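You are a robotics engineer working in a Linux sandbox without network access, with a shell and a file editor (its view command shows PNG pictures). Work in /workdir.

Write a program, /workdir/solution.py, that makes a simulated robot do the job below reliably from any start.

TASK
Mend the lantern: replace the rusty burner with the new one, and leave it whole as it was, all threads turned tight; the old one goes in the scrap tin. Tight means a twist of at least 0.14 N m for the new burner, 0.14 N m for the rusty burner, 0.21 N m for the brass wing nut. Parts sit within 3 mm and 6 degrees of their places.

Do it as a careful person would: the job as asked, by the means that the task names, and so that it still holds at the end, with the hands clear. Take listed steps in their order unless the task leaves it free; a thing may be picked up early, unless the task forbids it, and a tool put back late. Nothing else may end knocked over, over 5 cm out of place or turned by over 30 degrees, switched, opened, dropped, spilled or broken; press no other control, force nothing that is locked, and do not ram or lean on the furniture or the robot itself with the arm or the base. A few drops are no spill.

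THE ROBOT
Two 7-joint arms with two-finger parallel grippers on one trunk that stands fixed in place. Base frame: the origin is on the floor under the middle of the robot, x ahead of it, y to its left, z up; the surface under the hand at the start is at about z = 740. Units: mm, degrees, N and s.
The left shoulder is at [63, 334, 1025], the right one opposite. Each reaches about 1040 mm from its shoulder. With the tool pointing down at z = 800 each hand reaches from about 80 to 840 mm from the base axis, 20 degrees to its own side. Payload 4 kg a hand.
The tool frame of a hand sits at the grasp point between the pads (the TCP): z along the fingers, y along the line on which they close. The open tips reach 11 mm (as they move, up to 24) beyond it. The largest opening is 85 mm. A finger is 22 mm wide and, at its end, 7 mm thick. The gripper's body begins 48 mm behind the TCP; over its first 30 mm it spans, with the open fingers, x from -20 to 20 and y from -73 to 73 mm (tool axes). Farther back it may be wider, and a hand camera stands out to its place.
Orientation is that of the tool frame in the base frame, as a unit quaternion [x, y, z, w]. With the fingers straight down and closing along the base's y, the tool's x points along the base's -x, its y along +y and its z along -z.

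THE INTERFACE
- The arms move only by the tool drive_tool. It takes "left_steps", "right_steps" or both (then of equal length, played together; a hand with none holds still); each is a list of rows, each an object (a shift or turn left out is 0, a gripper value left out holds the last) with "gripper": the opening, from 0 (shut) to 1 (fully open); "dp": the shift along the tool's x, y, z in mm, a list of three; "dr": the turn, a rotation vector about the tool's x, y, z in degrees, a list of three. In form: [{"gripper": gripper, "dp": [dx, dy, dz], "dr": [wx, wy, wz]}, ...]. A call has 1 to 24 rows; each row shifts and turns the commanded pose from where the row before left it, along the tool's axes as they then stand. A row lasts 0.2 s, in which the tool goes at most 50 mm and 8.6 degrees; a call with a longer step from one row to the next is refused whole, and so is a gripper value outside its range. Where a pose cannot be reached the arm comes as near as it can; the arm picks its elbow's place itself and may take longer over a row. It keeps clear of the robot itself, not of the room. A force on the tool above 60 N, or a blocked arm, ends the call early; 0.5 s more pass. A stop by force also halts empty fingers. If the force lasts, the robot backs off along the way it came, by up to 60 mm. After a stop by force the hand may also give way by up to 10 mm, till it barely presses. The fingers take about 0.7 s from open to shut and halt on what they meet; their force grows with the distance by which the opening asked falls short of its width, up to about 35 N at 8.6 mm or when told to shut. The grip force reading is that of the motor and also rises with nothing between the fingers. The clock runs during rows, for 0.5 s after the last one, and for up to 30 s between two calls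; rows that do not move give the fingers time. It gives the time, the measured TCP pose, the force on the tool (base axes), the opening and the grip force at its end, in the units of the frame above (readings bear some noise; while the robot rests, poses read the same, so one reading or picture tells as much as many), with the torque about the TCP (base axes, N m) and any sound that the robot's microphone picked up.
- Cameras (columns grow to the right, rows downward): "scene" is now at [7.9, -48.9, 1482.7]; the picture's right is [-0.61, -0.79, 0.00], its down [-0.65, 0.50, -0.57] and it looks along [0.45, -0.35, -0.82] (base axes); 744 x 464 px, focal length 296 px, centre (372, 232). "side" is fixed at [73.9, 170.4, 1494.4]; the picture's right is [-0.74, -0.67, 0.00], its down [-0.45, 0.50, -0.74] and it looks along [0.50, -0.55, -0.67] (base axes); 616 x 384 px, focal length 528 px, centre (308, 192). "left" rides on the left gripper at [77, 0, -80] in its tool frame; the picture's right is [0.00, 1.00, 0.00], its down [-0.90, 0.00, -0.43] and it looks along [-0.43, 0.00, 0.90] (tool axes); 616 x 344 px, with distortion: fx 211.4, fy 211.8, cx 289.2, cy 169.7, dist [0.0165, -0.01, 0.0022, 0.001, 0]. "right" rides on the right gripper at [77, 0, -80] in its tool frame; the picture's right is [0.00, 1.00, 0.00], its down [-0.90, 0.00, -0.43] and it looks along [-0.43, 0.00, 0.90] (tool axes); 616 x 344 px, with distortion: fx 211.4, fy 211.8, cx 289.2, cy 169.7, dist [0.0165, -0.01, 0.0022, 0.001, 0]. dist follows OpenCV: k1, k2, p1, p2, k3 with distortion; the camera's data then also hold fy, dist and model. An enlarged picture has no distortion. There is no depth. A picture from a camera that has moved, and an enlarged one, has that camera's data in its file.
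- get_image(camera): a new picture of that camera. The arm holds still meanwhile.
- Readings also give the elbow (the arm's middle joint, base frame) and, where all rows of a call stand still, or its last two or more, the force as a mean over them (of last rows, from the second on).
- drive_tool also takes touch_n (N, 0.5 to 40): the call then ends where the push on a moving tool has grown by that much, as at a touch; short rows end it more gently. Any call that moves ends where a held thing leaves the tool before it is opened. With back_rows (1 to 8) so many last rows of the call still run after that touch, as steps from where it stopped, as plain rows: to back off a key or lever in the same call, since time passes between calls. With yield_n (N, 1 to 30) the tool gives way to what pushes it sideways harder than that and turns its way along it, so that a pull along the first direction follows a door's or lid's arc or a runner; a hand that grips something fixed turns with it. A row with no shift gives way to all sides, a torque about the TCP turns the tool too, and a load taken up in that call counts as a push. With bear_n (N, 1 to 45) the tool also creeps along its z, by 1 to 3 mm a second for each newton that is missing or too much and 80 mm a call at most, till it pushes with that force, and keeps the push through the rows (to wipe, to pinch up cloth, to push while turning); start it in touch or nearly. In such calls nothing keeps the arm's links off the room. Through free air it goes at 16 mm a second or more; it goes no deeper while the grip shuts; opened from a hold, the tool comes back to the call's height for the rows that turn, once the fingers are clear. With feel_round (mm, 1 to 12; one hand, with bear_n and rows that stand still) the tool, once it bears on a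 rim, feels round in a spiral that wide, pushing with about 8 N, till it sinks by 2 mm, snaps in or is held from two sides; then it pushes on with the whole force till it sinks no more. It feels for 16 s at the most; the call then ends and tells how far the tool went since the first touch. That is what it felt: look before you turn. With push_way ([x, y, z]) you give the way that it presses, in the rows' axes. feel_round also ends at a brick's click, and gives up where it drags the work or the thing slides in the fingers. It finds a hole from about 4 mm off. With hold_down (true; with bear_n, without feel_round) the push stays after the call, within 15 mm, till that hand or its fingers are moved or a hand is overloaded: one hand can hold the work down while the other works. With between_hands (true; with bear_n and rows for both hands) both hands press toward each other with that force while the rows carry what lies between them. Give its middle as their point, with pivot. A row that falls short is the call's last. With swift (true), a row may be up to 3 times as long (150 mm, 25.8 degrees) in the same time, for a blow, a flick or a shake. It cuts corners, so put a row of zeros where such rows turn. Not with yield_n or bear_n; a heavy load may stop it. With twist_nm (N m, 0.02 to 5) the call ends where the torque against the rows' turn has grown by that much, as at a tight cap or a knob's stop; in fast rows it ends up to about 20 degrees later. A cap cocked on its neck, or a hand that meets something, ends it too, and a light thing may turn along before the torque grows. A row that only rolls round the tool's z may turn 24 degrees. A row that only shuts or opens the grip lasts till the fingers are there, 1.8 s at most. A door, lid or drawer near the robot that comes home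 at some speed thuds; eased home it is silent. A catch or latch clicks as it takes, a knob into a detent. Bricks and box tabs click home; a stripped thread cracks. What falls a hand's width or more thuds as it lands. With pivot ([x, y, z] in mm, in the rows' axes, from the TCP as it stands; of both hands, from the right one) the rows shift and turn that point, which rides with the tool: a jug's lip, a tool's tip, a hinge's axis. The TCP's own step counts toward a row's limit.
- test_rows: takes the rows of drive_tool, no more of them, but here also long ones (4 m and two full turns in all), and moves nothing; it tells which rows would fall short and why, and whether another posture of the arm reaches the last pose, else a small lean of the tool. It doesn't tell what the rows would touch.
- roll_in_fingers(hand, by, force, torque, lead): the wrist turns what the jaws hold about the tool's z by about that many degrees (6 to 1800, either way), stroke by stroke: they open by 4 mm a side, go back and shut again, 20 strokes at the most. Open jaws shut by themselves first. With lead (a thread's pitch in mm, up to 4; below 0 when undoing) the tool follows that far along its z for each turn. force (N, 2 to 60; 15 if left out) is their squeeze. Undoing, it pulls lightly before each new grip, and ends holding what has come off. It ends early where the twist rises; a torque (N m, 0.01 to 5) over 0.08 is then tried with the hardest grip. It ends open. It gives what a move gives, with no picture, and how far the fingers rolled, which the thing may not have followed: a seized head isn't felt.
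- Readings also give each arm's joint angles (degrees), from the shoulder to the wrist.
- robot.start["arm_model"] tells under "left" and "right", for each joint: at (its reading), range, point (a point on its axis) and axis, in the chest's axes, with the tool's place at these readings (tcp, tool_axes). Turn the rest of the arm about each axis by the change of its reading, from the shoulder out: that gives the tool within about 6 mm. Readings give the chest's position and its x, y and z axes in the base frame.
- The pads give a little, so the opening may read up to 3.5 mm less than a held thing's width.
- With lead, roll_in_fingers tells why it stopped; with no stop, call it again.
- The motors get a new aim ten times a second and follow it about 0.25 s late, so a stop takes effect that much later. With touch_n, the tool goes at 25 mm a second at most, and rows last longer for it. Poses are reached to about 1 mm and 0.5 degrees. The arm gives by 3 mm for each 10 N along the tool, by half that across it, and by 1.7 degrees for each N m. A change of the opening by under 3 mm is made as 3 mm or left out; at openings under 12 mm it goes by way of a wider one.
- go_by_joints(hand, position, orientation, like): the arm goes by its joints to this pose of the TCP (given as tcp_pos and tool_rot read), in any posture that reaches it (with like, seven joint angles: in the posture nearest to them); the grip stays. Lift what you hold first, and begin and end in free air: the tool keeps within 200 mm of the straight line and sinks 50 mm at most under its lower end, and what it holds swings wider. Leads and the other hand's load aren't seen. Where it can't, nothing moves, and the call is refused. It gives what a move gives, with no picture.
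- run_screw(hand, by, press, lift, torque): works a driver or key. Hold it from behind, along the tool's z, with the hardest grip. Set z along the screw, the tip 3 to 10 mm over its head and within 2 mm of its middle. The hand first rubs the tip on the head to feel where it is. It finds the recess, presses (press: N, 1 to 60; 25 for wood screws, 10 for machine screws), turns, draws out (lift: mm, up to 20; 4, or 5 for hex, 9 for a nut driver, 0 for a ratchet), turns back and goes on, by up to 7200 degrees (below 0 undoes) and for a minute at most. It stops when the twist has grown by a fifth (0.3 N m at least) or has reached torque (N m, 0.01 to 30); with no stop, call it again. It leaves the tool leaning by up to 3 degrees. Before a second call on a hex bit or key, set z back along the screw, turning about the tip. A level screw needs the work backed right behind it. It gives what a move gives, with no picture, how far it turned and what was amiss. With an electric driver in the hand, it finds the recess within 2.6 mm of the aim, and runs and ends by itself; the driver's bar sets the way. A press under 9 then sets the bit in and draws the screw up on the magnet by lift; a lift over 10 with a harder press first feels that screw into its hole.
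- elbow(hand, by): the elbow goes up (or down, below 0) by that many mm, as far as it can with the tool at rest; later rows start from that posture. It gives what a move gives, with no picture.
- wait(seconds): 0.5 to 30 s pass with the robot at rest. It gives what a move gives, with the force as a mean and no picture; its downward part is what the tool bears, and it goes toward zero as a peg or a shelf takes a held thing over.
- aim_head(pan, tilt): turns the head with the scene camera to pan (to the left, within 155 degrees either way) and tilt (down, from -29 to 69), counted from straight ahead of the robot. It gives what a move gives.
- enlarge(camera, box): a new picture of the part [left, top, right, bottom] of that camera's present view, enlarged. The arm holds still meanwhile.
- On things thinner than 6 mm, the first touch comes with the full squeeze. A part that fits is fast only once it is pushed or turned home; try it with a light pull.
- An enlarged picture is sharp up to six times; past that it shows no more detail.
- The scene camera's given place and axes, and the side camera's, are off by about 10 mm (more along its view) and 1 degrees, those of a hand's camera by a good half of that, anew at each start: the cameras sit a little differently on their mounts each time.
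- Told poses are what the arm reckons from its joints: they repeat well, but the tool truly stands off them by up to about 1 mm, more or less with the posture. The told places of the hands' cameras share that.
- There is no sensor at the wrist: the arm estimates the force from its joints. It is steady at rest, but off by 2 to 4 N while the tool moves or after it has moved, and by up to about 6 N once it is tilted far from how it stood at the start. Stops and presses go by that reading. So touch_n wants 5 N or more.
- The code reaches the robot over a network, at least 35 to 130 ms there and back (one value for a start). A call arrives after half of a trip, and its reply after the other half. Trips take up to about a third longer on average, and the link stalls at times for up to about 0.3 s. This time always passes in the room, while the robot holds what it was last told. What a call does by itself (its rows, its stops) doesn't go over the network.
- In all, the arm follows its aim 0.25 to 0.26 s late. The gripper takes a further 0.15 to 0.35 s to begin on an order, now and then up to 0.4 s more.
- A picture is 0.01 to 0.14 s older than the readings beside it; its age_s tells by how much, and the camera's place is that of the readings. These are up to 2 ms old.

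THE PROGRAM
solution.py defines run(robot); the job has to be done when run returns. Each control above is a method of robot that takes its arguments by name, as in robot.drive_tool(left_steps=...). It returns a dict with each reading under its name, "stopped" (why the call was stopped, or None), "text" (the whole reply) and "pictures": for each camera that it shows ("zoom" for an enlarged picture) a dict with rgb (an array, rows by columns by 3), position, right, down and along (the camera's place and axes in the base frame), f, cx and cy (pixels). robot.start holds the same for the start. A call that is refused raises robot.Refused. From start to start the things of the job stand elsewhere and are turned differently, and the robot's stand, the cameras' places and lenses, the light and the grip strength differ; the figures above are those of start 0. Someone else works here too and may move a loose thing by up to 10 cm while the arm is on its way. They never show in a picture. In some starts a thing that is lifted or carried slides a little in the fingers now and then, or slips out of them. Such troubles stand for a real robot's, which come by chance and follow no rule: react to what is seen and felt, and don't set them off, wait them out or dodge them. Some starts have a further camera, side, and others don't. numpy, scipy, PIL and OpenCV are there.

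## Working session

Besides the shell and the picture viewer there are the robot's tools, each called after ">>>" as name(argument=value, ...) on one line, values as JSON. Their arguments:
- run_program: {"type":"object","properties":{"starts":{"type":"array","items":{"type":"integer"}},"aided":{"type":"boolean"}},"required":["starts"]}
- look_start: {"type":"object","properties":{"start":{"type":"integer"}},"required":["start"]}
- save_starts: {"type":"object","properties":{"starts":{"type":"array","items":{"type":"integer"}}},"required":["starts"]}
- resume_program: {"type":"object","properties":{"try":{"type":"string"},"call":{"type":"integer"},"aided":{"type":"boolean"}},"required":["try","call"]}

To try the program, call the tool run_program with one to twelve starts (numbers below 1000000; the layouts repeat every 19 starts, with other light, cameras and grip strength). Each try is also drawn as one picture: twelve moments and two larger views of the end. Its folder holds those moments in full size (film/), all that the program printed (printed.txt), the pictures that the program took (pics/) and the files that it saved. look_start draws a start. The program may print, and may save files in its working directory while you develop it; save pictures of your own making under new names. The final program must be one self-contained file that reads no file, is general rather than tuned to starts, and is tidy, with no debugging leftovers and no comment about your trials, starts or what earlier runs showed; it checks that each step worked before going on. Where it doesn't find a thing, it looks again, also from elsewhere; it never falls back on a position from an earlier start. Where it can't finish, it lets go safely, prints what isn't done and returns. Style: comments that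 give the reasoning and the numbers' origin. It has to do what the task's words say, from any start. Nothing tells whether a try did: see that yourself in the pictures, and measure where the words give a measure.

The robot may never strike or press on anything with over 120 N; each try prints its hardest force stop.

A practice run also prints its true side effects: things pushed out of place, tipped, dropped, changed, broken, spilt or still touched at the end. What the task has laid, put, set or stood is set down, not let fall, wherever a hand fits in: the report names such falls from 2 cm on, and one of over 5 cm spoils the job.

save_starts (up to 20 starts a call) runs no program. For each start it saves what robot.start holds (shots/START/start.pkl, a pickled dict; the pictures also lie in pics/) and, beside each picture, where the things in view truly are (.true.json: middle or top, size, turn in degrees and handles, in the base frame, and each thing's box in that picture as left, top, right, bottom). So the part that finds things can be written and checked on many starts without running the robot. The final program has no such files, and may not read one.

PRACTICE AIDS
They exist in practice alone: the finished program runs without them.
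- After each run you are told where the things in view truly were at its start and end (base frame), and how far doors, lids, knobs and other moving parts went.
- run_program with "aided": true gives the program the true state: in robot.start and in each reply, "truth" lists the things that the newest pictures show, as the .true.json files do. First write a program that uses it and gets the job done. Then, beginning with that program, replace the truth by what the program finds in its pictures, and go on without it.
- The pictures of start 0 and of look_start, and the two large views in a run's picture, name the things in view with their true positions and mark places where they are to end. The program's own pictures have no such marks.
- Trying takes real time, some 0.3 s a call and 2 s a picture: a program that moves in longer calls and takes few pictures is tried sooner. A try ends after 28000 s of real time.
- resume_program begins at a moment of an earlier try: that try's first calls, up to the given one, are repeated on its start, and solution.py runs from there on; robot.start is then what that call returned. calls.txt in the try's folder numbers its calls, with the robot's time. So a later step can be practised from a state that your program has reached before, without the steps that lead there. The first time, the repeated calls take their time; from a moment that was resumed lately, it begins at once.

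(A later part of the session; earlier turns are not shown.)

>>> run_program(starts=[1201,1202,1203,1204,1205,1206,1207,1208,1209,1210,1211,1212])

```text
start 1201: the program ran to its end; ended at 1254 s after 689 calls; force stops 0; side effects: none; picture: runs/067_start1201/film.png
truly, at the start (base frame, mm): lantern tank middle [595.0, -103.0, 820.0], turned -135.0 degrees; globe cup middle [595.0, -103.0, 805.0], turned -135.0 degrees; glass globe middle [595.0, -103.0, 842.0], turned -135.0 degrees; lantern hood middle [595.0, -103.0, 913.0], turned -135.0 degrees; new burner middle [725.0, 55.0, 759.0], turned -63.0 degrees; brass wing nut middle [637.0, -60.0, 896.0], turned -135.0 degrees; brass wing nut middle [553.0, -146.0, 896.0], turned -135.0 degrees; rusty burner middle [595.0, -103.0, 802.0], turned -135.0 degrees; scrap tin top [564.0, -305.0, 744.0], turned 140.0 degrees; scrap tin middle [564.0, -305.0, 757.0], turned 140.0 degrees
truly, at the end (base frame, mm): lantern tank middle [596.0, -103.0, 820.0], turned -135.0 degrees; globe cup middle [595.0, -103.0, 805.0], turned -134.0 degrees; glass globe middle [594.0, -103.0, 842.0], turned -134.0 degrees; lantern hood middle [596.0, -102.0, 913.0], turned -135.0 degrees; new burner middle [596.0, -103.0, 802.0], turned -145.0 degrees; brass wing nut middle [638.0, -60.0, 896.0], turned -33.0 degrees; brass wing nut middle [553.0, -146.0, 896.0], turned 4.0 degrees; rusty burner middle [531.0, -460.0, 759.0], turned -24.0 degrees; scrap tin top [564.0, -305.0, 744.0], turned 140.0 degrees; fork bracket middle [510.0, 342.0, 802.0], turned -90.0 degrees; scrap tin middle [564.0, -305.0, 757.0], turned 140.0 degrees; fork bracket middle [585.0, 342.0, 802.0], turned -90.0 degrees
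Going on, though the scrap tin was not in its place.
Not done: put the rusty burner in the scrap tin.

start 1202: the program ran to its end; ended at 1045 s after 514 calls; force stops 0; side effects: none; picture: runs/067_start1202/film.png
truly, at the start (base frame, mm): lantern tank middle [590.0, -231.0, 820.0], turned -88.0 degrees; globe cup middle [590.0, -231.0, 805.0], turned -88.0 degrees; glass globe middle [590.0, -231.0, 842.0], turned -88.0 degrees; lantern hood middle [590.0, -231.0, 913.0], turned -88.0 degrees; new burner middle [498.0, -89.0, 759.0], turned -169.0 degrees; brass wing nut middle [588.0, -171.0, 896.0], turned -88.0 degrees; brass wing nut middle [593.0, -291.0, 896.0], turned -88.0 degrees; rusty burner middle [590.0, -231.0, 802.0], turned -88.0 degrees; scrap tin top [575.0, -400.0, 744.0], turned -90.0 degrees; scrap tin middle [575.0, -400.0, 757.0], turned -90.0 degrees
truly, at the end (base frame, mm): lantern tank middle [590.0, -232.0, 820.0], turned -87.0 degrees; globe cup middle [590.0, -233.0, 805.0], turned -87.0 degrees; glass globe middle [590.0, -233.0, 842.0], turned -87.0 degrees; lantern hood middle [590.0, -232.0, 913.0], turned -87.0 degrees; new burner middle [590.0, -232.0, 802.0], turned -23.0 degrees; brass wing nut middle [587.0, -172.0, 896.0], turned 3.0 degrees; brass wing nut middle [593.0, -292.0, 896.0], turned 22.0 degrees; rusty burner middle [576.0, -400.0, 763.0], turned 169.0 degrees; scrap tin top [575.0, -400.0, 744.0], turned -90.0 degrees; scrap tin middle [575.0, -400.0, 757.0], turned -90.0 degrees; fork bracket middle [510.0, 342.0, 802.0], turned -90.0 degrees; fork bracket middle [585.0, 342.0, 802.0], turned -90.0 degrees; lantern leaflet middle [844.0, -423.0, 873.0], turned -91.0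 degrees
The lantern is whole again with the new burner in it, and the rusty one is in the scrap tin.

start 1203: the program ran to its end; ended at 1082 s after 523 calls; force stops 0; side effects: none; picture: runs/067_start1203/film.png
truly, at the start (base frame, mm): lantern tank middle [703.0, -140.0, 820.0], turned -80.0 degrees; globe cup middle [703.0, -140.0, 805.0], turned -80.0 degrees; glass globe middle [703.0, -140.0, 842.0], turned -80.0 degrees; lantern hood middle [703.0, -140.0, 913.0], turned -80.0 degrees; new burner middle [636.0, -314.0, 759.0], turned 145.0 degrees; brass wing nut middle [693.0, -81.0, 896.0], turned -80.0 degrees; brass wing nut middle [714.0, -199.0, 896.0], turned -80.0 degrees; rusty burner middle [703.0, -140.0, 802.0], turned -80.0 degrees; scrap tin top [675.0, -450.0, 744.0], turned -90.0 degrees; scrap tin middle [675.0, -450.0, 757.0], turned -90.0 degrees
truly, at the end (base frame, mm): lantern tank middle [704.0, -140.0, 820.0], turned -79.0 degrees; globe cup middle [704.0, -140.0, 805.0], turned -70.0 degrees; glass globe middle [704.0, -139.0, 842.0], turned -80.0 degrees; lantern hood middle [704.0, -140.0, 913.0], turned -80.0 degrees; new burner middle [704.0, -140.0, 802.0], turned -21.0 degrees; brass wing nut middle [693.0, -82.0, 896.0], turned 23.0 degrees; brass wing nut middle [715.0, -199.0, 896.0], turned 35.0 degrees; rusty burner middle [675.0, -449.0, 763.0], turned 169.0 degrees; scrap tin top [675.0, -450.0, 744.0], turned -90.0 degrees; fork bracket middle [610.0, 292.0, 802.0], turned -90.0 degrees; fork bracket middle [685.0, 293.0, 802.0], turned -90.0 degrees; lantern leaflet middle [864.0, -459.0, 873.0], turned -95.0 degrees; scrap tin middle [675.0, -450.0, 757.0], turned -90.0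 degrees
The lantern is whole again with the new burner in it, and the rusty one is in the scrap tin.

start 1204: the program ran to its end; ended at 1054 s after 509 calls; force stops 0; side effects: none; picture: runs/067_start1204/film.png
truly, at the start (base frame, mm): lantern tank middle [553.0, -148.0, 820.0], turned -123.0 degrees; globe cup middle [553.0, -148.0, 805.0], turned -123.0 degrees; glass globe middle [553.0, -148.0, 842.0], turned -123.0 degrees; lantern hood middle [553.0, -148.0, 913.0], turned -123.0 degrees; new burner middle [550.0, 121.0, 759.0], turned 106.0 degrees; brass wing nut middle [586.0, -98.0, 896.0], turned -123.0 degrees; brass wing nut middle [520.0, -198.0, 896.0], turned -123.0 degrees; rusty burner middle [553.0, -148.0, 802.0], turned -123.0 degrees; scrap tin top [575.0, -400.0, 744.0], turned -90.0 degrees; scrap tin middle [575.0, -400.0, 757.0], turned -90.0 degrees; fork bracket middle [510.0, 342.0, 802.0], turned -90.0 degrees; fork bracket middle [585.0, 342.0, 802.0], turned -90.0 degrees
truly, at the end (base frame, mm): lantern tank middle [553.0, -149.0, 820.0], turned -123.0 degrees; globe cup middle [553.0, -149.0, 805.0], turned -123.0 degrees; glass globe middle [553.0, -148.0, 842.0], turned -123.0 degrees; lantern hood middle [554.0, -148.0, 913.0], turned -124.0 degrees; new burner middle [553.0, -149.0, 802.0], turned 34.0 degrees; brass wing nut middle [586.0, -99.0, 896.0], turned -35.0 degrees; brass wing nut middle [521.0, -199.0, 896.0], turned -13.0 degrees; rusty burner middle [576.0, -399.0, 763.0], turned -13.0 degrees; scrap tin top [575.0, -400.0, 744.0], turned -90.0 degrees; fork bracket middle [510.0, 342.0, 802.0], turned -90.0 degrees; lantern leaflet middle [788.0, -332.0, 873.0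], turned -88.0 degrees; fork bracket middle [585.0, 342.0, 802.0], turned -90.0 degrees; scrap tin middle [575.0, -400.0, 757.0], turned -90.0 degrees
The lantern is whole again with the new burner in it, and the rusty one is in the scrap tin.

start 1205: the program ran to its end; ended at 1076 s after 532 calls; force stops 0; side effects: none; picture: runs/067_start1205/film.png
truly, at the start (base frame, mm): lantern tank middle [516.0, -273.0, 820.0], turned -72.0 degrees; globe cup middle [516.0, -273.0, 805.0], turned -72.0 degrees; glass globe middle [516.0, -273.0, 842.0], turned -72.0 degrees; lantern hood middle [516.0, -273.0, 913.0], turned -72.0 degrees; new burner middle [676.0, -110.0, 759.0], turned 75.0 degrees; brass wing nut middle [497.0, -216.0, 896.0], turned -72.0 degrees; brass wing nut middle [535.0, -330.0, 896.0], turned -72.0 degrees; rusty burner middle [516.0, -273.0, 802.0], turned -72.0 degrees; scrap tin top [625.0, -450.0, 744.0], turned -90.0 degrees
truly, at the end (base frame, mm): lantern tank middle [517.0, -273.0, 820.0], turned -70.0 degrees; globe cup middle [517.0, -273.0, 805.0], turned -61.0 degrees; glass globe middle [517.0, -273.0, 842.0], turned -68.0 degrees; lantern hood middle [517.0, -274.0, 913.0], turned -71.0 degrees; new burner middle [517.0, -273.0, 802.0], turned -108.0 degrees; brass wing nut middle [497.0, -216.0, 896.0], turned 37.0 degrees; brass wing nut middle [537.0, -329.0, 896.0], turned 25.0 degrees; rusty burner middle [626.0, -449.0, 763.0], turned 168.0 degrees; scrap tin top [625.0, -450.0, 744.0], turned -90.0 degrees; fork bracket middle [560.0, 292.0, 802.0], turned -90.0 degrees; scrap tin middle [625.0, -450.0, 757.0], turned -90.0 degrees; fork bracket middle [635.0, 293.0, 802.0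], turned -90.0 degrees
The lantern is whole again with the new burner in it, and the rusty one is in the scrap tin.

start 1206: the program ran to its end; ended at 1057 s after 526 calls; force stops 0; side effects: none; picture: runs/067_start1206/film.png
truly, at the start (base frame, mm): lantern tank middle [641.0, -157.0, 820.0], turned -130.0 degrees; globe cup middle [641.0, -157.0, 805.0], turned -130.0 degrees; glass globe middle [641.0, -157.0, 842.0], turned -130.0 degrees; lantern hood middle [641.0, -157.0, 913.0], turned -130.0 degrees; new burner middle [500.0, 49.0, 759.0], turned -82.0 degrees; brass wing nut middle [680.0, -111.0, 896.0], turned -130.0 degrees; brass wing nut middle [602.0, -202.0, 896.0], turned -130.0 degrees; rusty burner middle [641.0, -157.0, 802.0], turned -130.0 degrees; scrap tin top [575.0, -400.0, 744.0], turned -90.0 degrees
truly, at the end (base frame, mm): lantern tank middle [642.0, -157.0, 820.0], turned -130.0 degrees; globe cup middle [642.0, -157.0, 805.0], turned -130.0 degrees; glass globe middle [642.0, -156.0, 842.0], turned -130.0 degrees; lantern hood middle [641.0, -156.0, 913.0], turned -130.0 degrees; new burner middle [642.0, -157.0, 802.0], turned -160.0 degrees; brass wing nut middle [681.0, -111.0, 896.0], turned -22.0 degrees; brass wing nut middle [603.0, -203.0, 896.0], turned -25.0 degrees; rusty burner middle [575.0, -399.0, 763.0], turned -11.0 degrees; scrap tin top [575.0, -400.0, 744.0], turned -90.0 degrees; fork bracket middle [510.0, 342.0, 802.0], turned -90.0 degrees; fork bracket middle [585.0, 342.0, 802.0], turned -90.0 degrees; scrap tin middle [575.0, -400.0, 757.0], turned -90.0 degrees; lantern leaflet middle [787.0, -512.0, 873.0], turned -95.0 degrees
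The lantern is whole again with the new burner in it, and the rusty one is in the scrap tin.

start 1207: the program ran to its end; ended at 1034 s after 512 calls; force stops 0; side effects: none; picture: runs/067_start1207/film.png
truly, at the start (base frame, mm): lantern tank middle [723.0, -153.0, 820.0], turned -12.0 degrees; globe cup middle [723.0, -153.0, 805.0], turned -12.0 degrees; glass globe middle [723.0, -153.0, 842.0], turned -12.0 degrees; lantern hood middle [723.0, -153.0, 913.0], turned -12.0 degrees; new burner middle [681.0, 55.0, 759.0], turned 151.0 degrees; brass wing nut middle [665.0, -141.0, 896.0], turned -12.0 degrees; brass wing nut middle [782.0, -165.0, 896.0], turned -12.0 degrees; rusty burner middle [723.0, -153.0, 802.0], turned -12.0 degrees; scrap tin top [675.0, -400.0, 744.0], turned -90.0 degrees; scrap tin middle [675.0, -400.0, 757.0], turned -90.0 degrees
truly, at the end (base frame, mm): lantern tank middle [723.0, -153.0, 820.0], turned -11.0 degrees; globe cup middle [723.0, -152.0, 805.0], turned -11.0 degrees; glass globe middle [723.0, -152.0, 842.0], turned -11.0 degrees; lantern hood middle [724.0, -152.0, 913.0], turned -11.0 degrees; new burner middle [723.0, -153.0, 802.0], turned 28.0 degrees; brass wing nut middle [664.0, -141.0, 896.0], turned 92.0 degrees; brass wing nut middle [782.0, -165.0, 896.0], turned 91.0 degrees; rusty burner middle [674.0, -399.0, 763.0], turned 168.0 degrees; scrap tin top [675.0, -400.0, 744.0], turned -90.0 degrees; scrap tin middle [675.0, -400.0, 757.0], turned -90.0 degrees; fork bracket middle [610.0, 342.0, 802.0], turned -90.0 degrees; fork bracket middle [685.0, 343.0, 802.0], turned -90.0 degrees
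The lantern is whole again with the new burner in it, and the rusty one is in the scrap tin.

start 1208: the program ran to its end; ended at 1033 s after 493 calls; force stops 0; side effects: none; picture: runs/067_start1208/film.png
truly, at the start (base frame, mm): lantern tank middle [478.0, -89.0, 820.0], turned -84.0 degrees; globe cup middle [478.0, -89.0, 805.0], turned -84.0 degrees; glass globe middle [478.0, -89.0, 842.0], turned -84.0 degrees; lantern hood middle [478.0, -89.0, 913.0], turned -84.0 degrees; new burner middle [511.0, 48.0, 759.0], turned -74.0 degrees; brass wing nut middle [472.0, -30.0, 896.0], turned -84.0 degrees; brass wing nut middle [485.0, -149.0, 896.0], turned -84.0 degrees; rusty burner middle [478.0, -89.0, 802.0], turned -84.0 degrees; scrap tin top [662.0, -250.0, 744.0], turned 30.0 degrees; fork bracket middle [510.0, 342.0, 802.0], turned -90.0 degrees; fork bracket middle [585.0, 342.0, 802.0], turned -90.0 degrees
truly, at the end (base frame, mm): lantern tank middle [478.0, -89.0, 820.0], turned -83.0 degrees; globe cup middle [478.0, -89.0, 805.0], turned -83.0 degrees; glass globe middle [479.0, -89.0, 842.0], turned -83.0 degrees; lantern hood middle [479.0, -89.0, 913.0], turned -83.0 degrees; new burner middle [478.0, -89.0, 802.0], turned 150.0 degrees; brass wing nut middle [471.0, -30.0, 896.0], turned 25.0 degrees; brass wing nut middle [486.0, -149.0, 896.0], turned 26.0 degrees; rusty burner middle [661.0, -250.0, 763.0], turned 108.0 degrees; scrap tin top [662.0, -250.0, 744.0], turned 30.0 degrees; fork bracket middle [510.0, 342.0, 802.0], turned -90.0 degrees; fork bracket middle [585.0, 342.0, 802.0], turned -90.0 degrees; scrap tin middle [662.0, -250.0, 757.0], turned 30.0 degrees
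The lantern is whole again with the new burner in it, and the rusty one is in the scrap tin.

start 1209: the program ran to its end; ended at 1046 s after 505 calls; force stops 0; side effects: none; picture: runs/067_start1209/film.png
truly, at the start (base frame, mm): lantern tank middle [494.0, -187.0, 820.0], turned -93.0 degrees; globe cup middle [494.0, -187.0, 805.0], turned -93.0 degrees; glass globe middle [494.0, -187.0, 842.0], turned -93.0 degrees; lantern hood middle [494.0, -187.0, 913.0], turned -93.0 degrees; new burner middle [751.0, 56.0, 759.0], turned 134.0 degrees; brass wing nut middle [498.0, -127.0, 896.0], turned -93.0 degrees; brass wing nut middle [491.0, -247.0, 896.0], turned -93.0 degrees; rusty burner middle [494.0, -187.0, 802.0], turned -93.0 degrees; scrap tin top [575.0, -400.0, 744.0], turned -90.0 degrees; scrap tin middle [575.0, -400.0, 757.0], turned -90.0 degrees; fork bracket middle [510.0, 342.0, 802.0], turned -90.0 degrees; fork bracket middle [585.0, 342.0, 802.0], turned -90.0 degrees
truly, at the end (base frame, mm): lantern tank middle [494.0, -187.0, 820.0], turned -93.0 degrees; globe cup middle [494.0, -188.0, 805.0], turned -93.0 degrees; glass globe middle [494.0, -188.0, 842.0], turned -93.0 degrees; lantern hood middle [493.0, -187.0, 913.0], turned -93.0 degrees; new burner middle [494.0, -187.0, 802.0], turned -102.0 degrees; brass wing nut middle [498.0, -127.0, 896.0], turned -4.0 degrees; brass wing nut middle [491.0, -247.0, 896.0], turned -16.0 degrees; rusty burner middle [575.0, -399.0, 763.0], turned 166.0 degrees; scrap tin top [575.0, -400.0, 744.0], turned -90.0 degrees; fork bracket middle [510.0, 342.0, 802.0], turned -90.0 degrees; scrap tin middle [575.0, -400.0, 757.0], turned -90.0 degrees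; fork bracket middle [585.0, 342.0, 802.0], turned -90.0 degrees; lantern leaflet middle [858.0, -316.0, 873.0], turned -83.0 degrees
The lantern is whole again with the new burner in it, and the rusty one is in the scrap tin.

start 1210: the program ran to its end; ended at 1077 s after 505 calls; force stops 0; side effects: none; picture: runs/067_start1210/film.png
truly, at the start (base frame, mm): lantern tank middle [481.0, -70.0, 820.0], turned -165.0 degrees; globe cup middle [481.0, -70.0, 805.0], turned -165.0 degrees; glass globe middle [481.0, -70.0, 842.0], turned -165.0 degrees; lantern hood middle [481.0, -70.0, 913.0], turned -165.0 degrees; new burner middle [612.0, -110.0, 759.0], turned -58.0 degrees; brass wing nut middle [539.0, -55.0, 896.0], turned -165.0 degrees; brass wing nut middle [423.0, -85.0, 896.0], turned -165.0 degrees; rusty burner middle [481.0, -70.0, 802.0], turned -165.0 degrees; scrap tin top [604.0, -287.0, 744.0], turned -18.0 degrees; fork bracket middle [510.0, 342.0, 802.0], turned -90.0 degrees; fork bracket middle [585.0, 342.0, 802.0], turned -90.0 degrees
truly, at the end (base frame, mm): lantern tank middle [481.0, -70.0, 820.0], turned -165.0 degrees; globe cup middle [481.0, -69.0, 805.0], turned -164.0 degrees; glass globe middle [481.0, -69.0, 842.0], turned -164.0 degrees; lantern hood middle [481.0, -69.0, 913.0], turned -165.0 degrees; new burner middle [481.0, -70.0, 802.0], turned -155.0 degrees; brass wing nut middle [539.0, -54.0, 896.0], turned -69.0 degrees; brass wing nut middle [423.0, -86.0, 896.0], turned -58.0 degrees; rusty burner middle [604.0, -286.0, 763.0], turned 59.0 degrees; scrap tin top [604.0, -287.0, 744.0], turned -18.0 degrees; fork bracket middle [510.0, 342.0, 802.0], turned -90.0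 degrees; fork bracket middle [585.0, 342.0, 802.0], turned -90.0 degrees; scrap tin middle [604.0, -287.0, 757.0], turned -18.0 degrees
The lantern is whole again with the new burner in it, and the rusty one is in the scrap tin.

start 1211: the program ran to its end; ended at 1069 s after 499 calls; force stops 0; side effects: none; picture: runs/067_start1211/film.png
truly, at the start (base frame, mm): lantern tank middle [612.0, -139.0, 820.0], turned -47.0 degrees; globe cup middle [612.0, -139.0, 805.0], turned -47.0 degrees; glass globe middle [612.0, -139.0, 842.0], turned -47.0 degrees; lantern hood middle [612.0, -139.0, 913.0], turned -47.0 degrees; new burner middle [497.0, 25.0, 759.0], turned -131.0 degrees; brass wing nut middle [570.0, -95.0, 896.0], turned -47.0 degrees; brass wing nut middle [653.0, -182.0, 896.0], turned -47.0 degrees; rusty burner middle [612.0, -139.0, 802.0], turned -47.0 degrees; scrap tin top [575.0, -400.0, 744.0], turned -90.0 degrees
truly, at the end (base frame, mm): lantern tank middle [611.0, -138.0, 820.0], turned -46.0 degrees; globe cup middle [612.0, -138.0, 805.0], turned -36.0 degrees; glass globe middle [612.0, -138.0, 842.0], turned -46.0 degrees; lantern hood middle [611.0, -139.0, 913.0], turned -46.0 degrees; new burner middle [611.0, -138.0, 802.0], turned 56.0 degrees; brass wing nut middle [569.0, -95.0, 896.0], turned 37.0 degrees; brass wing nut middle [653.0, -181.0, 896.0], turned 62.0 degrees; rusty burner middle [575.0, -399.0, 763.0], turned 170.0 degrees; scrap tin top [575.0, -400.0, 744.0], turned -90.0 degrees; fork bracket middle [510.0, 342.0, 802.0], turned -90.0 degrees; fork bracket middle [585.0, 342.0, 802.0], turned -90.0 degrees; scrap tin middle [575.0, -400.0, 757.0], turned -90.0 degrees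; lantern leaflet middle [791.0, -476.0, 873.0], turned -92.0 degrees
The lantern is whole again with the new burner in it, and the rusty one is in the scrap tin.

start 1212: the program ran to its end; ended at 1081 s after 521 calls; force stops 0; side effects: none; picture: runs/067_start1212/film.png
truly, at the start (base frame, mm): lantern tank middle [546.0, -242.0, 820.0], turned -14.0 degrees; globe cup middle [546.0, -242.0, 805.0], turned -14.0 degrees; glass globe middle [546.0, -242.0, 842.0], turned -14.0 degrees; lantern hood middle [546.0, -242.0, 913.0], turned -14.0 degrees; new burner middle [585.0, -15.0, 759.0], turned 102.0 degrees; brass wing nut middle [488.0, -227.0, 896.0], turned -14.0 degrees; brass wing nut middle [604.0, -257.0, 896.0], turned -14.0 degrees; rusty burner middle [546.0, -242.0, 802.0], turned -14.0 degrees; scrap tin top [625.0, -500.0, 744.0], turned -90.0 degrees; scrap tin middle [625.0, -500.0, 757.0], turned -90.0 degrees; fork bracket middle [560.0, 242.0, 802.0], turned -90.0 degrees; fork bracket middle [635.0, 243.0, 802.0], turned -90.0 degrees
truly, at the end (base frame, mm): lantern tank middle [545.0, -242.0, 820.0], turned -14.0 degrees; globe cup middle [546.0, -243.0, 805.0], turned -13.0 degrees; glass globe middle [545.0, -242.0, 842.0], turned -14.0 degrees; lantern hood middle [546.0, -242.0, 913.0], turned -14.0 degrees; new burner middle [545.0, -242.0, 802.0], turned -58.0 degrees; brass wing nut middle [487.0, -228.0, 896.0], turned 85.0 degrees; brass wing nut middle [604.0, -257.0, 896.0], turned 95.0 degrees; rusty burner middle [626.0, -499.0, 763.0], turned 168.0 degrees; scrap tin top [625.0, -500.0, 744.0], turned -90.0 degrees; fork bracket middle [560.0, 242.0, 802.0], turned -90.0 degrees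; fork bracket middle [635.0, 243.0, 802.0], turned -90.0 degrees; scrap tin middle [625.0, -500.0, 757.0], turned -90.0 degrees; lantern leaflet middle [869.0, -502.0, 873.0], turned -89.0 degrees
The lantern is whole again with the new burner in it, and the rusty one is in the scrap tin.
```

View /workdir/runs/067_start1201/film.png

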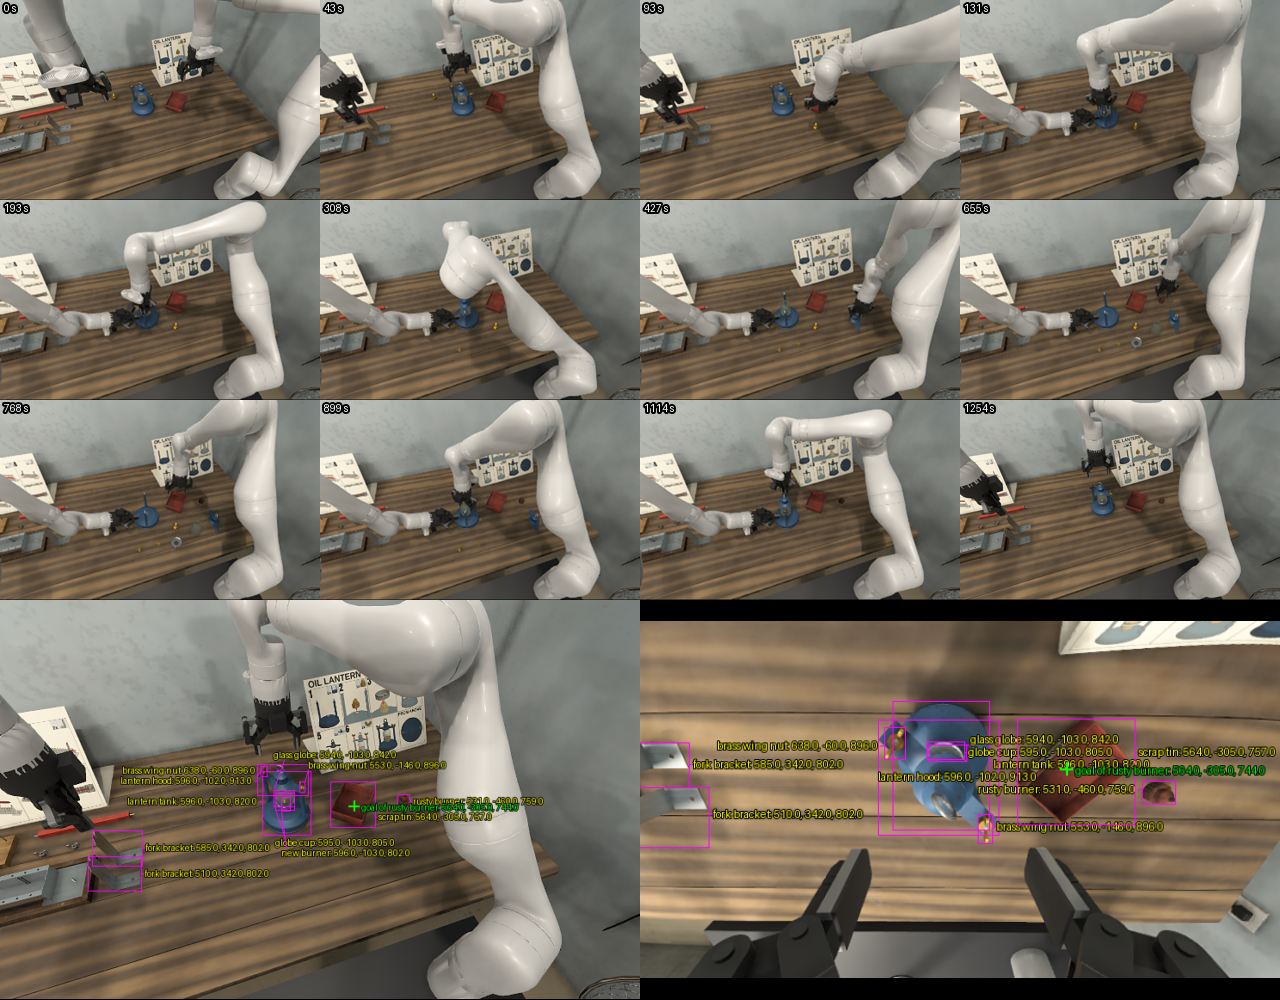

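```bash
cd /workdir && ls runs/067_start1201 && ls runs/067_start1201/pics | grep -c png && grep -n "enlarge" runs/067_start1201/calls.txt | sed -n 30,140p | cut -c1-140; cat dev/log.py | head -120
```

```text
calls.txt
film
film.png
pics
printed.txt
solution.py
154
215:215 445.8 s enlarge
219:219 451.9 s enlarge
224:224 457.7 s enlarge
227:227 461.4 s enlarge
228:228 462.2 s enlarge
235:235 472.5 s enlarge
240:240 478.0 s enlarge
243:243 482.0 s enlarge
248:248 486.2 s enlarge
253:253 492.4 s enlarge
254:254 493.0 s enlarge
282:282 558.9 s enlarge
283:283 559.1 s enlarge
285:285 561.0 s enlarge
286:286 561.3 s enlarge
288:288 563.0 s enlarge
289:289 563.3 s enlarge
292:292 567.5 s enlarge
297:297 572.5 s enlarge
300:300 575.6 s enlarge
302:302 578.1 s enlarge
307:307 583.7 s enlarge
313:313 592.5 s enlarge
314:314 592.8 s enlarge
316:316 594.7 s enlarge
317:317 595.0 s enlarge
319:319 596.8 s enlarge
320:320 597.1 s enlarge
323:323 601.6 s enlarge
328:328 607.4 s enlarge
331:331 610.6 s enlarge
333:333 613.4 s enlarge
338:338 619.0 s enlarge
344:344 628.1 s enlarge
345:345 628.4 s enlarge
347:347 630.4 s enlarge
348:348 630.7 s enlarge
350:350 632.6 s enlarge
351:351 632.9 s enlarge
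354:354 637.3 s enlarge
359:359 642.7 s enlarge
362:362 646.0 s enlarge
364:364 648.4 s enlarge
369:369 654.2 s enlarge
375:375 663.1 s enlarge
376:376 663.4 s enlarge
378:378 665.4 s enlarge
379:379 665.7 s enlarge
381:381 667.6 s enlarge
382:382 667.9 s enlarge
385:385 672.1 s enlarge
390:390 677.8 s enlarge
393:393 681.1 s enlarge
395:395 683.5 s enlarge
400:400 689.2 s enlarge
403:403 692.5 s enlarge
405:405 694.4 s enlarge
407:407 698.5 s enlarge
413:413 708.1 s enlarge
414:414 708.4 s enlarge
416:416 710.6 s enlarge
417:417 710.9 s enlarge
419:419 712.9 s enlarge
420:420 713.2 s enlarge
423:423 718.3 s enlarge
428:428 723.9 s enlarge
431:431 727.1 s enlarge
433:433 729.4 s enlarge
438:438 735.2 s enlarge
444:444 744.3 s enlarge
445:445 744.6 s enlarge
447:447 746.5 s enlarge
448:448 746.8 s enlarge
450:450 748.7 s enlarge
451:451 749.0 s enlarge
454:454 754.7 s enlarge
459:459 761.1 s enlarge
462:462 764.2 s enlarge
464:464 766.6 s enlarge
467:467 771.2 s enlarge
470:470 774.8 s enlarge
477:477 786.3 s enlarge
478:478 786.5 s enlarge
502:502 850.5 s enlarge
503:503 851.2 s enlarge
506:506 854.5 s enlarge
509:509 859.8 s enlarge
515:515 868.5 s enlarge
516:516 868.7 s enlarge
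521:521 876.4 s enlarge
522:522 877.2 s enlarge
525:525 879.3 s enlarge
528:528 883.1 s enlarge
534:534 893.5 s enlarge
535:535 893.8 s enlarge
540:540 901.8 s enlarge
541:541 902.0 s enlarge
544:544 904.8 s enlarge
547:547 909.3 s enlarge
553:553 921.8 s enlarge
554:554 922.0 s enlarge
559:559 929.7 s enlarge
560:560 929.9 s enlarge
563:563 932.3 s enlarge
568:568 936.2 s enlarge
574:574 943.4 s enlarge
578:578 947.9 s enlarge
585:585 961.5 s enlarge
586:586 962.0 s enlarge
587:587 962.2 s enlarge
618:618 1074.2 s enlarge


import pickle, traceback, sys
LOG = open('log.txt', 'w')
SHOTS = []
_count = [0]
_call = Link.call
JOB = [None]
_truth = [[]]
_TN = {"nut": "wing nut", "hood": "lantern hood", "globe": "glass globe", "cup": "globe cup", "rusty": "rusty burner",
       "burner": "new burner", "lantern": "lantern tank", "tin": "scrap tin"}
_SKIP = ("persist", "_trouble", 'play', 'move', 'rise', 'roll', 'move_part', 'run', '_run', '<module>', '<lambda>', '<genexpr>', '_logged', '_fit', 'look', 'fit')


def _f(v, n=1):
    return ' '.join('%.*f' % (n, x) for x in v)


def _where(depth=3):
    f = sys._getframe(1)
    where = []
    while f is not None:
        if f.f_code.co_name not in _SKIP and 'self' in f.f_locals:
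            where.append(f.f_code.co_name)
        f = f.f_back
    return '/'.join(reversed(where[:depth]))


def _state(job):
    more = {k: copy.deepcopy(getattr(job, k)) for k in ('home', 'held_at', 'engaged', 'work') if hasattr(job, k)}
    more.update({'eye.' + k: getattr(job.eye, k) for k in ('told', 'wood', 'bare', 'clear')})
    more['eye.lens'] = {k: v for k, v in job.eye.lens.items() if k != 'rgb'}
    more['size'] = job.eye.lens['rgb'].shape
    return dict(at={a: b.copy() for a, b in job.at.items() if b is not None}, fitted={a: b.copy() for a, b in job.fitted.items()},
                load=job.load, in_hand=job.in_hand, hold=job.hold, mount=job.eye.mount, more=more)


_rng, _drops = [None], []


def _drop(self, name, k):
    """Practice only: lets the load fall at a random row."""
    job = JOB[0]
    rows = k.get('right_steps')
    if not (INJECT and job and rows and job.load and job.right.holding) or any('gripper' in r for r in rows) or 'bear_n' in k:
        return None
    if _rng[0] is None:
        _rng[0] = np.random.default_rng(int(self.robot.start['pictures']['right']['rgb'].sum()) + SEED)
    p, odds = job.right.aim, []
    for r in rows:
        p = p @ frame(r.get('dp', (0, 0, 0)), r.get('dr', (0, 0, 0)))
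        near = 'lantern' in job.at and WEIGHT.get('from', 6) < apart(p, job.at['lantern']) < 130
        odds.append(INJECT * WEIGHT.get(PARTS[job.load].shape, 1) * (WEIGHT.get('near', 1) if near else 1) * (_drops.count(job.load) < 2))
    hits = np.flatnonzero(_rng[0].random(len(rows)) < odds)
    if not len(hits) or 'tend' in _where(9):
        return None
    i = int(hits[0])
    _drops.append(job.load)
    rows = copy.deepcopy(rows[:i + 1])
    rows[max(0, i - 2)]['gripper'] = min(1, (job.right.width + 9) / 85)
    _call(self, name, **dict(k, right_steps=rows))
    reply = _call(self, name, right_steps=[{'gripper': 0.0}])
    _count[0] += 1
    reply['stopped'] = 'the held thing left the tool'
    print('DROP', _count[0] + 1, job.load, _where(4), _f(reply['right_tcp_pos'], 0))
    return reply


def _logged(self, name, **k):
    reply = _drop(self, name, k) or _call(self, name, **k)
    _count[0] += 1
    where = _where()
    o, job = self.last, JOB[0]
    truth = [t for t in reply.get('truth', []) if 'centre' in t]
    if name in ('enlarge', 'get_image'):
        _truth[0] = reply.get('truth', [])
        pic = list(reply['pictures'].values())[0]
        SHOTS.append(dict(call=_count[0], where=where, args=k, cam={a: b for a, b in pic.items() if a != 'rgb'}, truth=reply.get('truth'),
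                          last={a: b for a, b in o.items() if a.startswith(('left', 'right', 't')) and a not in ('text', 'truth')}, fits=[], **_state(job)))
        LOG.write('%d %s PIC\n' % (_count[0], where))
        return reply
    h = 'left' if 'left_steps' in k or k.get('hand') == 'left' else 'right'
    T = frame(o[h + '_tcp_pos'], Rotation.from_quat(o[h + '_tool_rot']).as_rotvec(degrees=True))
    near = sorted(truth, key=lambda t: length(np.subtract(t['centre'], T[:3, 3] - (0, 0, 25))))[:1] + [t for t in truth if 'tank' in t['name']]
    extra = [l[:100] for l in reply['text'].split('\n') if l and not l.startswith(('left', 'right', 'chest', 'head', 't:'))]
    LOG.write('%d t%.0f %s %s%s [%s] b%.0f F[%s] Tz%.2f w%.1f J%.0f,%.0f,%.0f,%.0f e%s L%.0f %s %s\n' % (
        _count[0], o['t'], where, h[0].upper(), len(k.get(h + '_steps', [])) or name, _f(T[:3, 3]), heading_of(T), _f(o[h + '_wrist_force'], 0), o[h + '_wrist_torque'][2],
        o[h + '_width'], o[h + '_joint angles'][2], *o[h + '_joint angles'][4:], '%.0f,%.0f' % tuple(o[h + '_elbow'][1:]), o['left_wrist_force'][2],
        ' '.join('|%s %s y%g t%g' % (t['name'].split()[-1], _f(t['centre'], 0), t['yaw'], t['tilt']) for t in near), extra or ''))
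    return reply


Link.call = _logged
_init = Job.__init__


def _init_logged(self, robot):
    _init(self, robot)
    JOB[0] = self


Job.__init__ = _init_logged
_align = align


def align(view, solids, guesses, spread):
    pose, rating = _align(view, solids, guesses, spread)
    f = sys._getframe(1)
    name = next((g.f_locals['name'] for g in (f, f.f_back) if isinstance(g.f_locals.get('name'), str)), None)
    c = [t for t in _truth[0] if name and _TN[PARTS[name].shape] in t['name']]
    c.sort(key=lambda t: length(np.subtract(t.get('centre', t.get('top'))[:2], pose[:2, 3])))
    e = ''
    if c:
        t = c[0]
        e = 'err %s h%.1f (t%g z%g)' % (_f(pose[:2, 3] - t.get('centre', t.get('top'))[:2]), wrap(heading_of(pose) - t['yaw'], 180), t.get('tilt', 0), t.get('foot_top_z', [0])[0])
    d = between(guesses[len(guesses) // 2], pose)
    LOG.write('   # fit %s %s r%.2f at [%s] d[%s | %s] %s\n' % (_where(2), name, rating, _f(pose[:3, 3]), _f(d[:3, 3]), _f(turn_of(d)), e))
    if SHOTS: SHOTS[-1]['fits'].append((name, pose, rating, _where(1), guesses, spread))
    return pose, rating
```

```bash
cd /workdir && cp solution.py final_v1.py && ls runs/067_start1201/pics | sed -n 1,400p | grep png | sed -n 38,60p; python dev/mk.py real; cat dev/lg.sh; ls dev tmp | head -120
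```

```text
269_zoom.png
276_zoom.png
282_zoom.png
285_zoom.png
290_zoom.png
295_zoom.png
296_zoom.png
326_zoom.png
327_zoom.png
330_zoom.png
331_zoom.png
333_zoom.png
334_zoom.png
337_zoom.png
342_zoom.png
345_zoom.png
347_zoom.png
352_zoom.png
359_zoom.png
360_zoom.png
362_zoom.png
363_zoom.png
365_zoom.png
#!/bin/bash
# lg.sh run from to [width]
awk -v a=$2 -v b=$3 '{ if ($1 ~ /^[0-9]+$/) c=$1; if (c>=a && c<=b) print }' /workdir/runs/$1/log.txt | grep -v " PIC$" | sed 's/|tank [^|\[]*|tank/|tank/; s/stopped in row \([0-9]*\) (right hand): /stop\1 /; s/the force on the tool changed by as much as was asked.*/touch/' | cut -c1-${4:-190}
dev:
base.py
data.py
ed.py
eye_aid.py
grid.py
lg.sh
log.py
mk.py
mont.py
ratings.py
seq.py
state.py
sum.py
tools.py

tmp:
a.png
c.py
c2.py
c3.py
c4.py
c5.py
c6.py
cal.py
cal2.py
cls.py
col.py
cup.py
cup2.py
dims.json
dims.py
e.py
e1.py
e2.py
e3.py
e4.py
e5.py
elb.py
elb2.py
g.py
g2.py
g3.py
h1.py
h2.py
layouts.pkl
m.png
m1.png
m2.png
m3.png
mounts.pkl
o.png
ov.py
ov2.py
p1.py
p2.py
park.py
right.py
slips.py
t_fit.py
t_hand.py
t_nut.py
t_survey.py
tin.py
tq.py
v.py
x1.py
x2.py
```

>>> run_program(starts=[1201], aided=true)

```text
start 1201: the program ran to its end; ended at 1209 s after 662 calls; force stops 0; side effects: none; picture: runs/068_start1201/film.png
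truly, at the start (base frame, mm): lantern tank middle [595.0, -103.0, 820.0], turned -135.0 degrees; globe cup middle [595.0, -103.0, 805.0], turned -135.0 degrees; glass globe middle [595.0, -103.0, 842.0], turned -135.0 degrees; lantern hood middle [595.0, -103.0, 913.0], turned -135.0 degrees; new burner middle [725.0, 55.0, 759.0], turned -63.0 degrees; brass wing nut middle [637.0, -60.0, 896.0], turned -135.0 degrees; brass wing nut middle [553.0, -146.0, 896.0], turned -135.0 degrees; rusty burner middle [595.0, -103.0, 802.0], turned -135.0 degrees; scrap tin top [564.0, -305.0, 744.0], turned 140.0 degrees; scrap tin middle [564.0, -305.0, 757.0], turned 140.0 degrees
truly, at the end (base frame, mm): lantern tank middle [595.0, -103.0, 820.0], turned -135.0 degrees; globe cup middle [595.0, -102.0, 805.0], turned -130.0 degrees; glass globe middle [595.0, -102.0, 842.0], turned -135.0 degrees; lantern hood middle [596.0, -103.0, 913.0], turned -135.0 degrees; new burner middle [595.0, -103.0, 802.0], turned -146.0 degrees; brass wing nut middle [637.0, -60.0, 896.0], turned -37.0 degrees; brass wing nut middle [553.0, -145.0, 896.0], turned -32.0 degrees; rusty burner middle [651.0, -190.0, 759.0], turned -28.0 degrees; scrap tin top [564.0, -305.0, 744.0], turned 140.0 degrees; fork bracket middle [510.0, 342.0, 802.0], turned -90.0 degrees; scrap tin middle [564.0, -305.0, 757.0], turned 140.0 degrees; fork bracket middle [585.0, 342.0, 802.0], turned -90.0 degrees
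! 281 the scrap tin was not in its place
! 312 the scrap tin was not in its place
! 343 the scrap tin was not in its place
! 374 the scrap tin was not in its place
! 405 the scrap tin was not in its place
! 436 the scrap tin was not in its place
Going on, though the scrap tin was not in its place.
Not done: put the rusty burner in the scrap tin.
```

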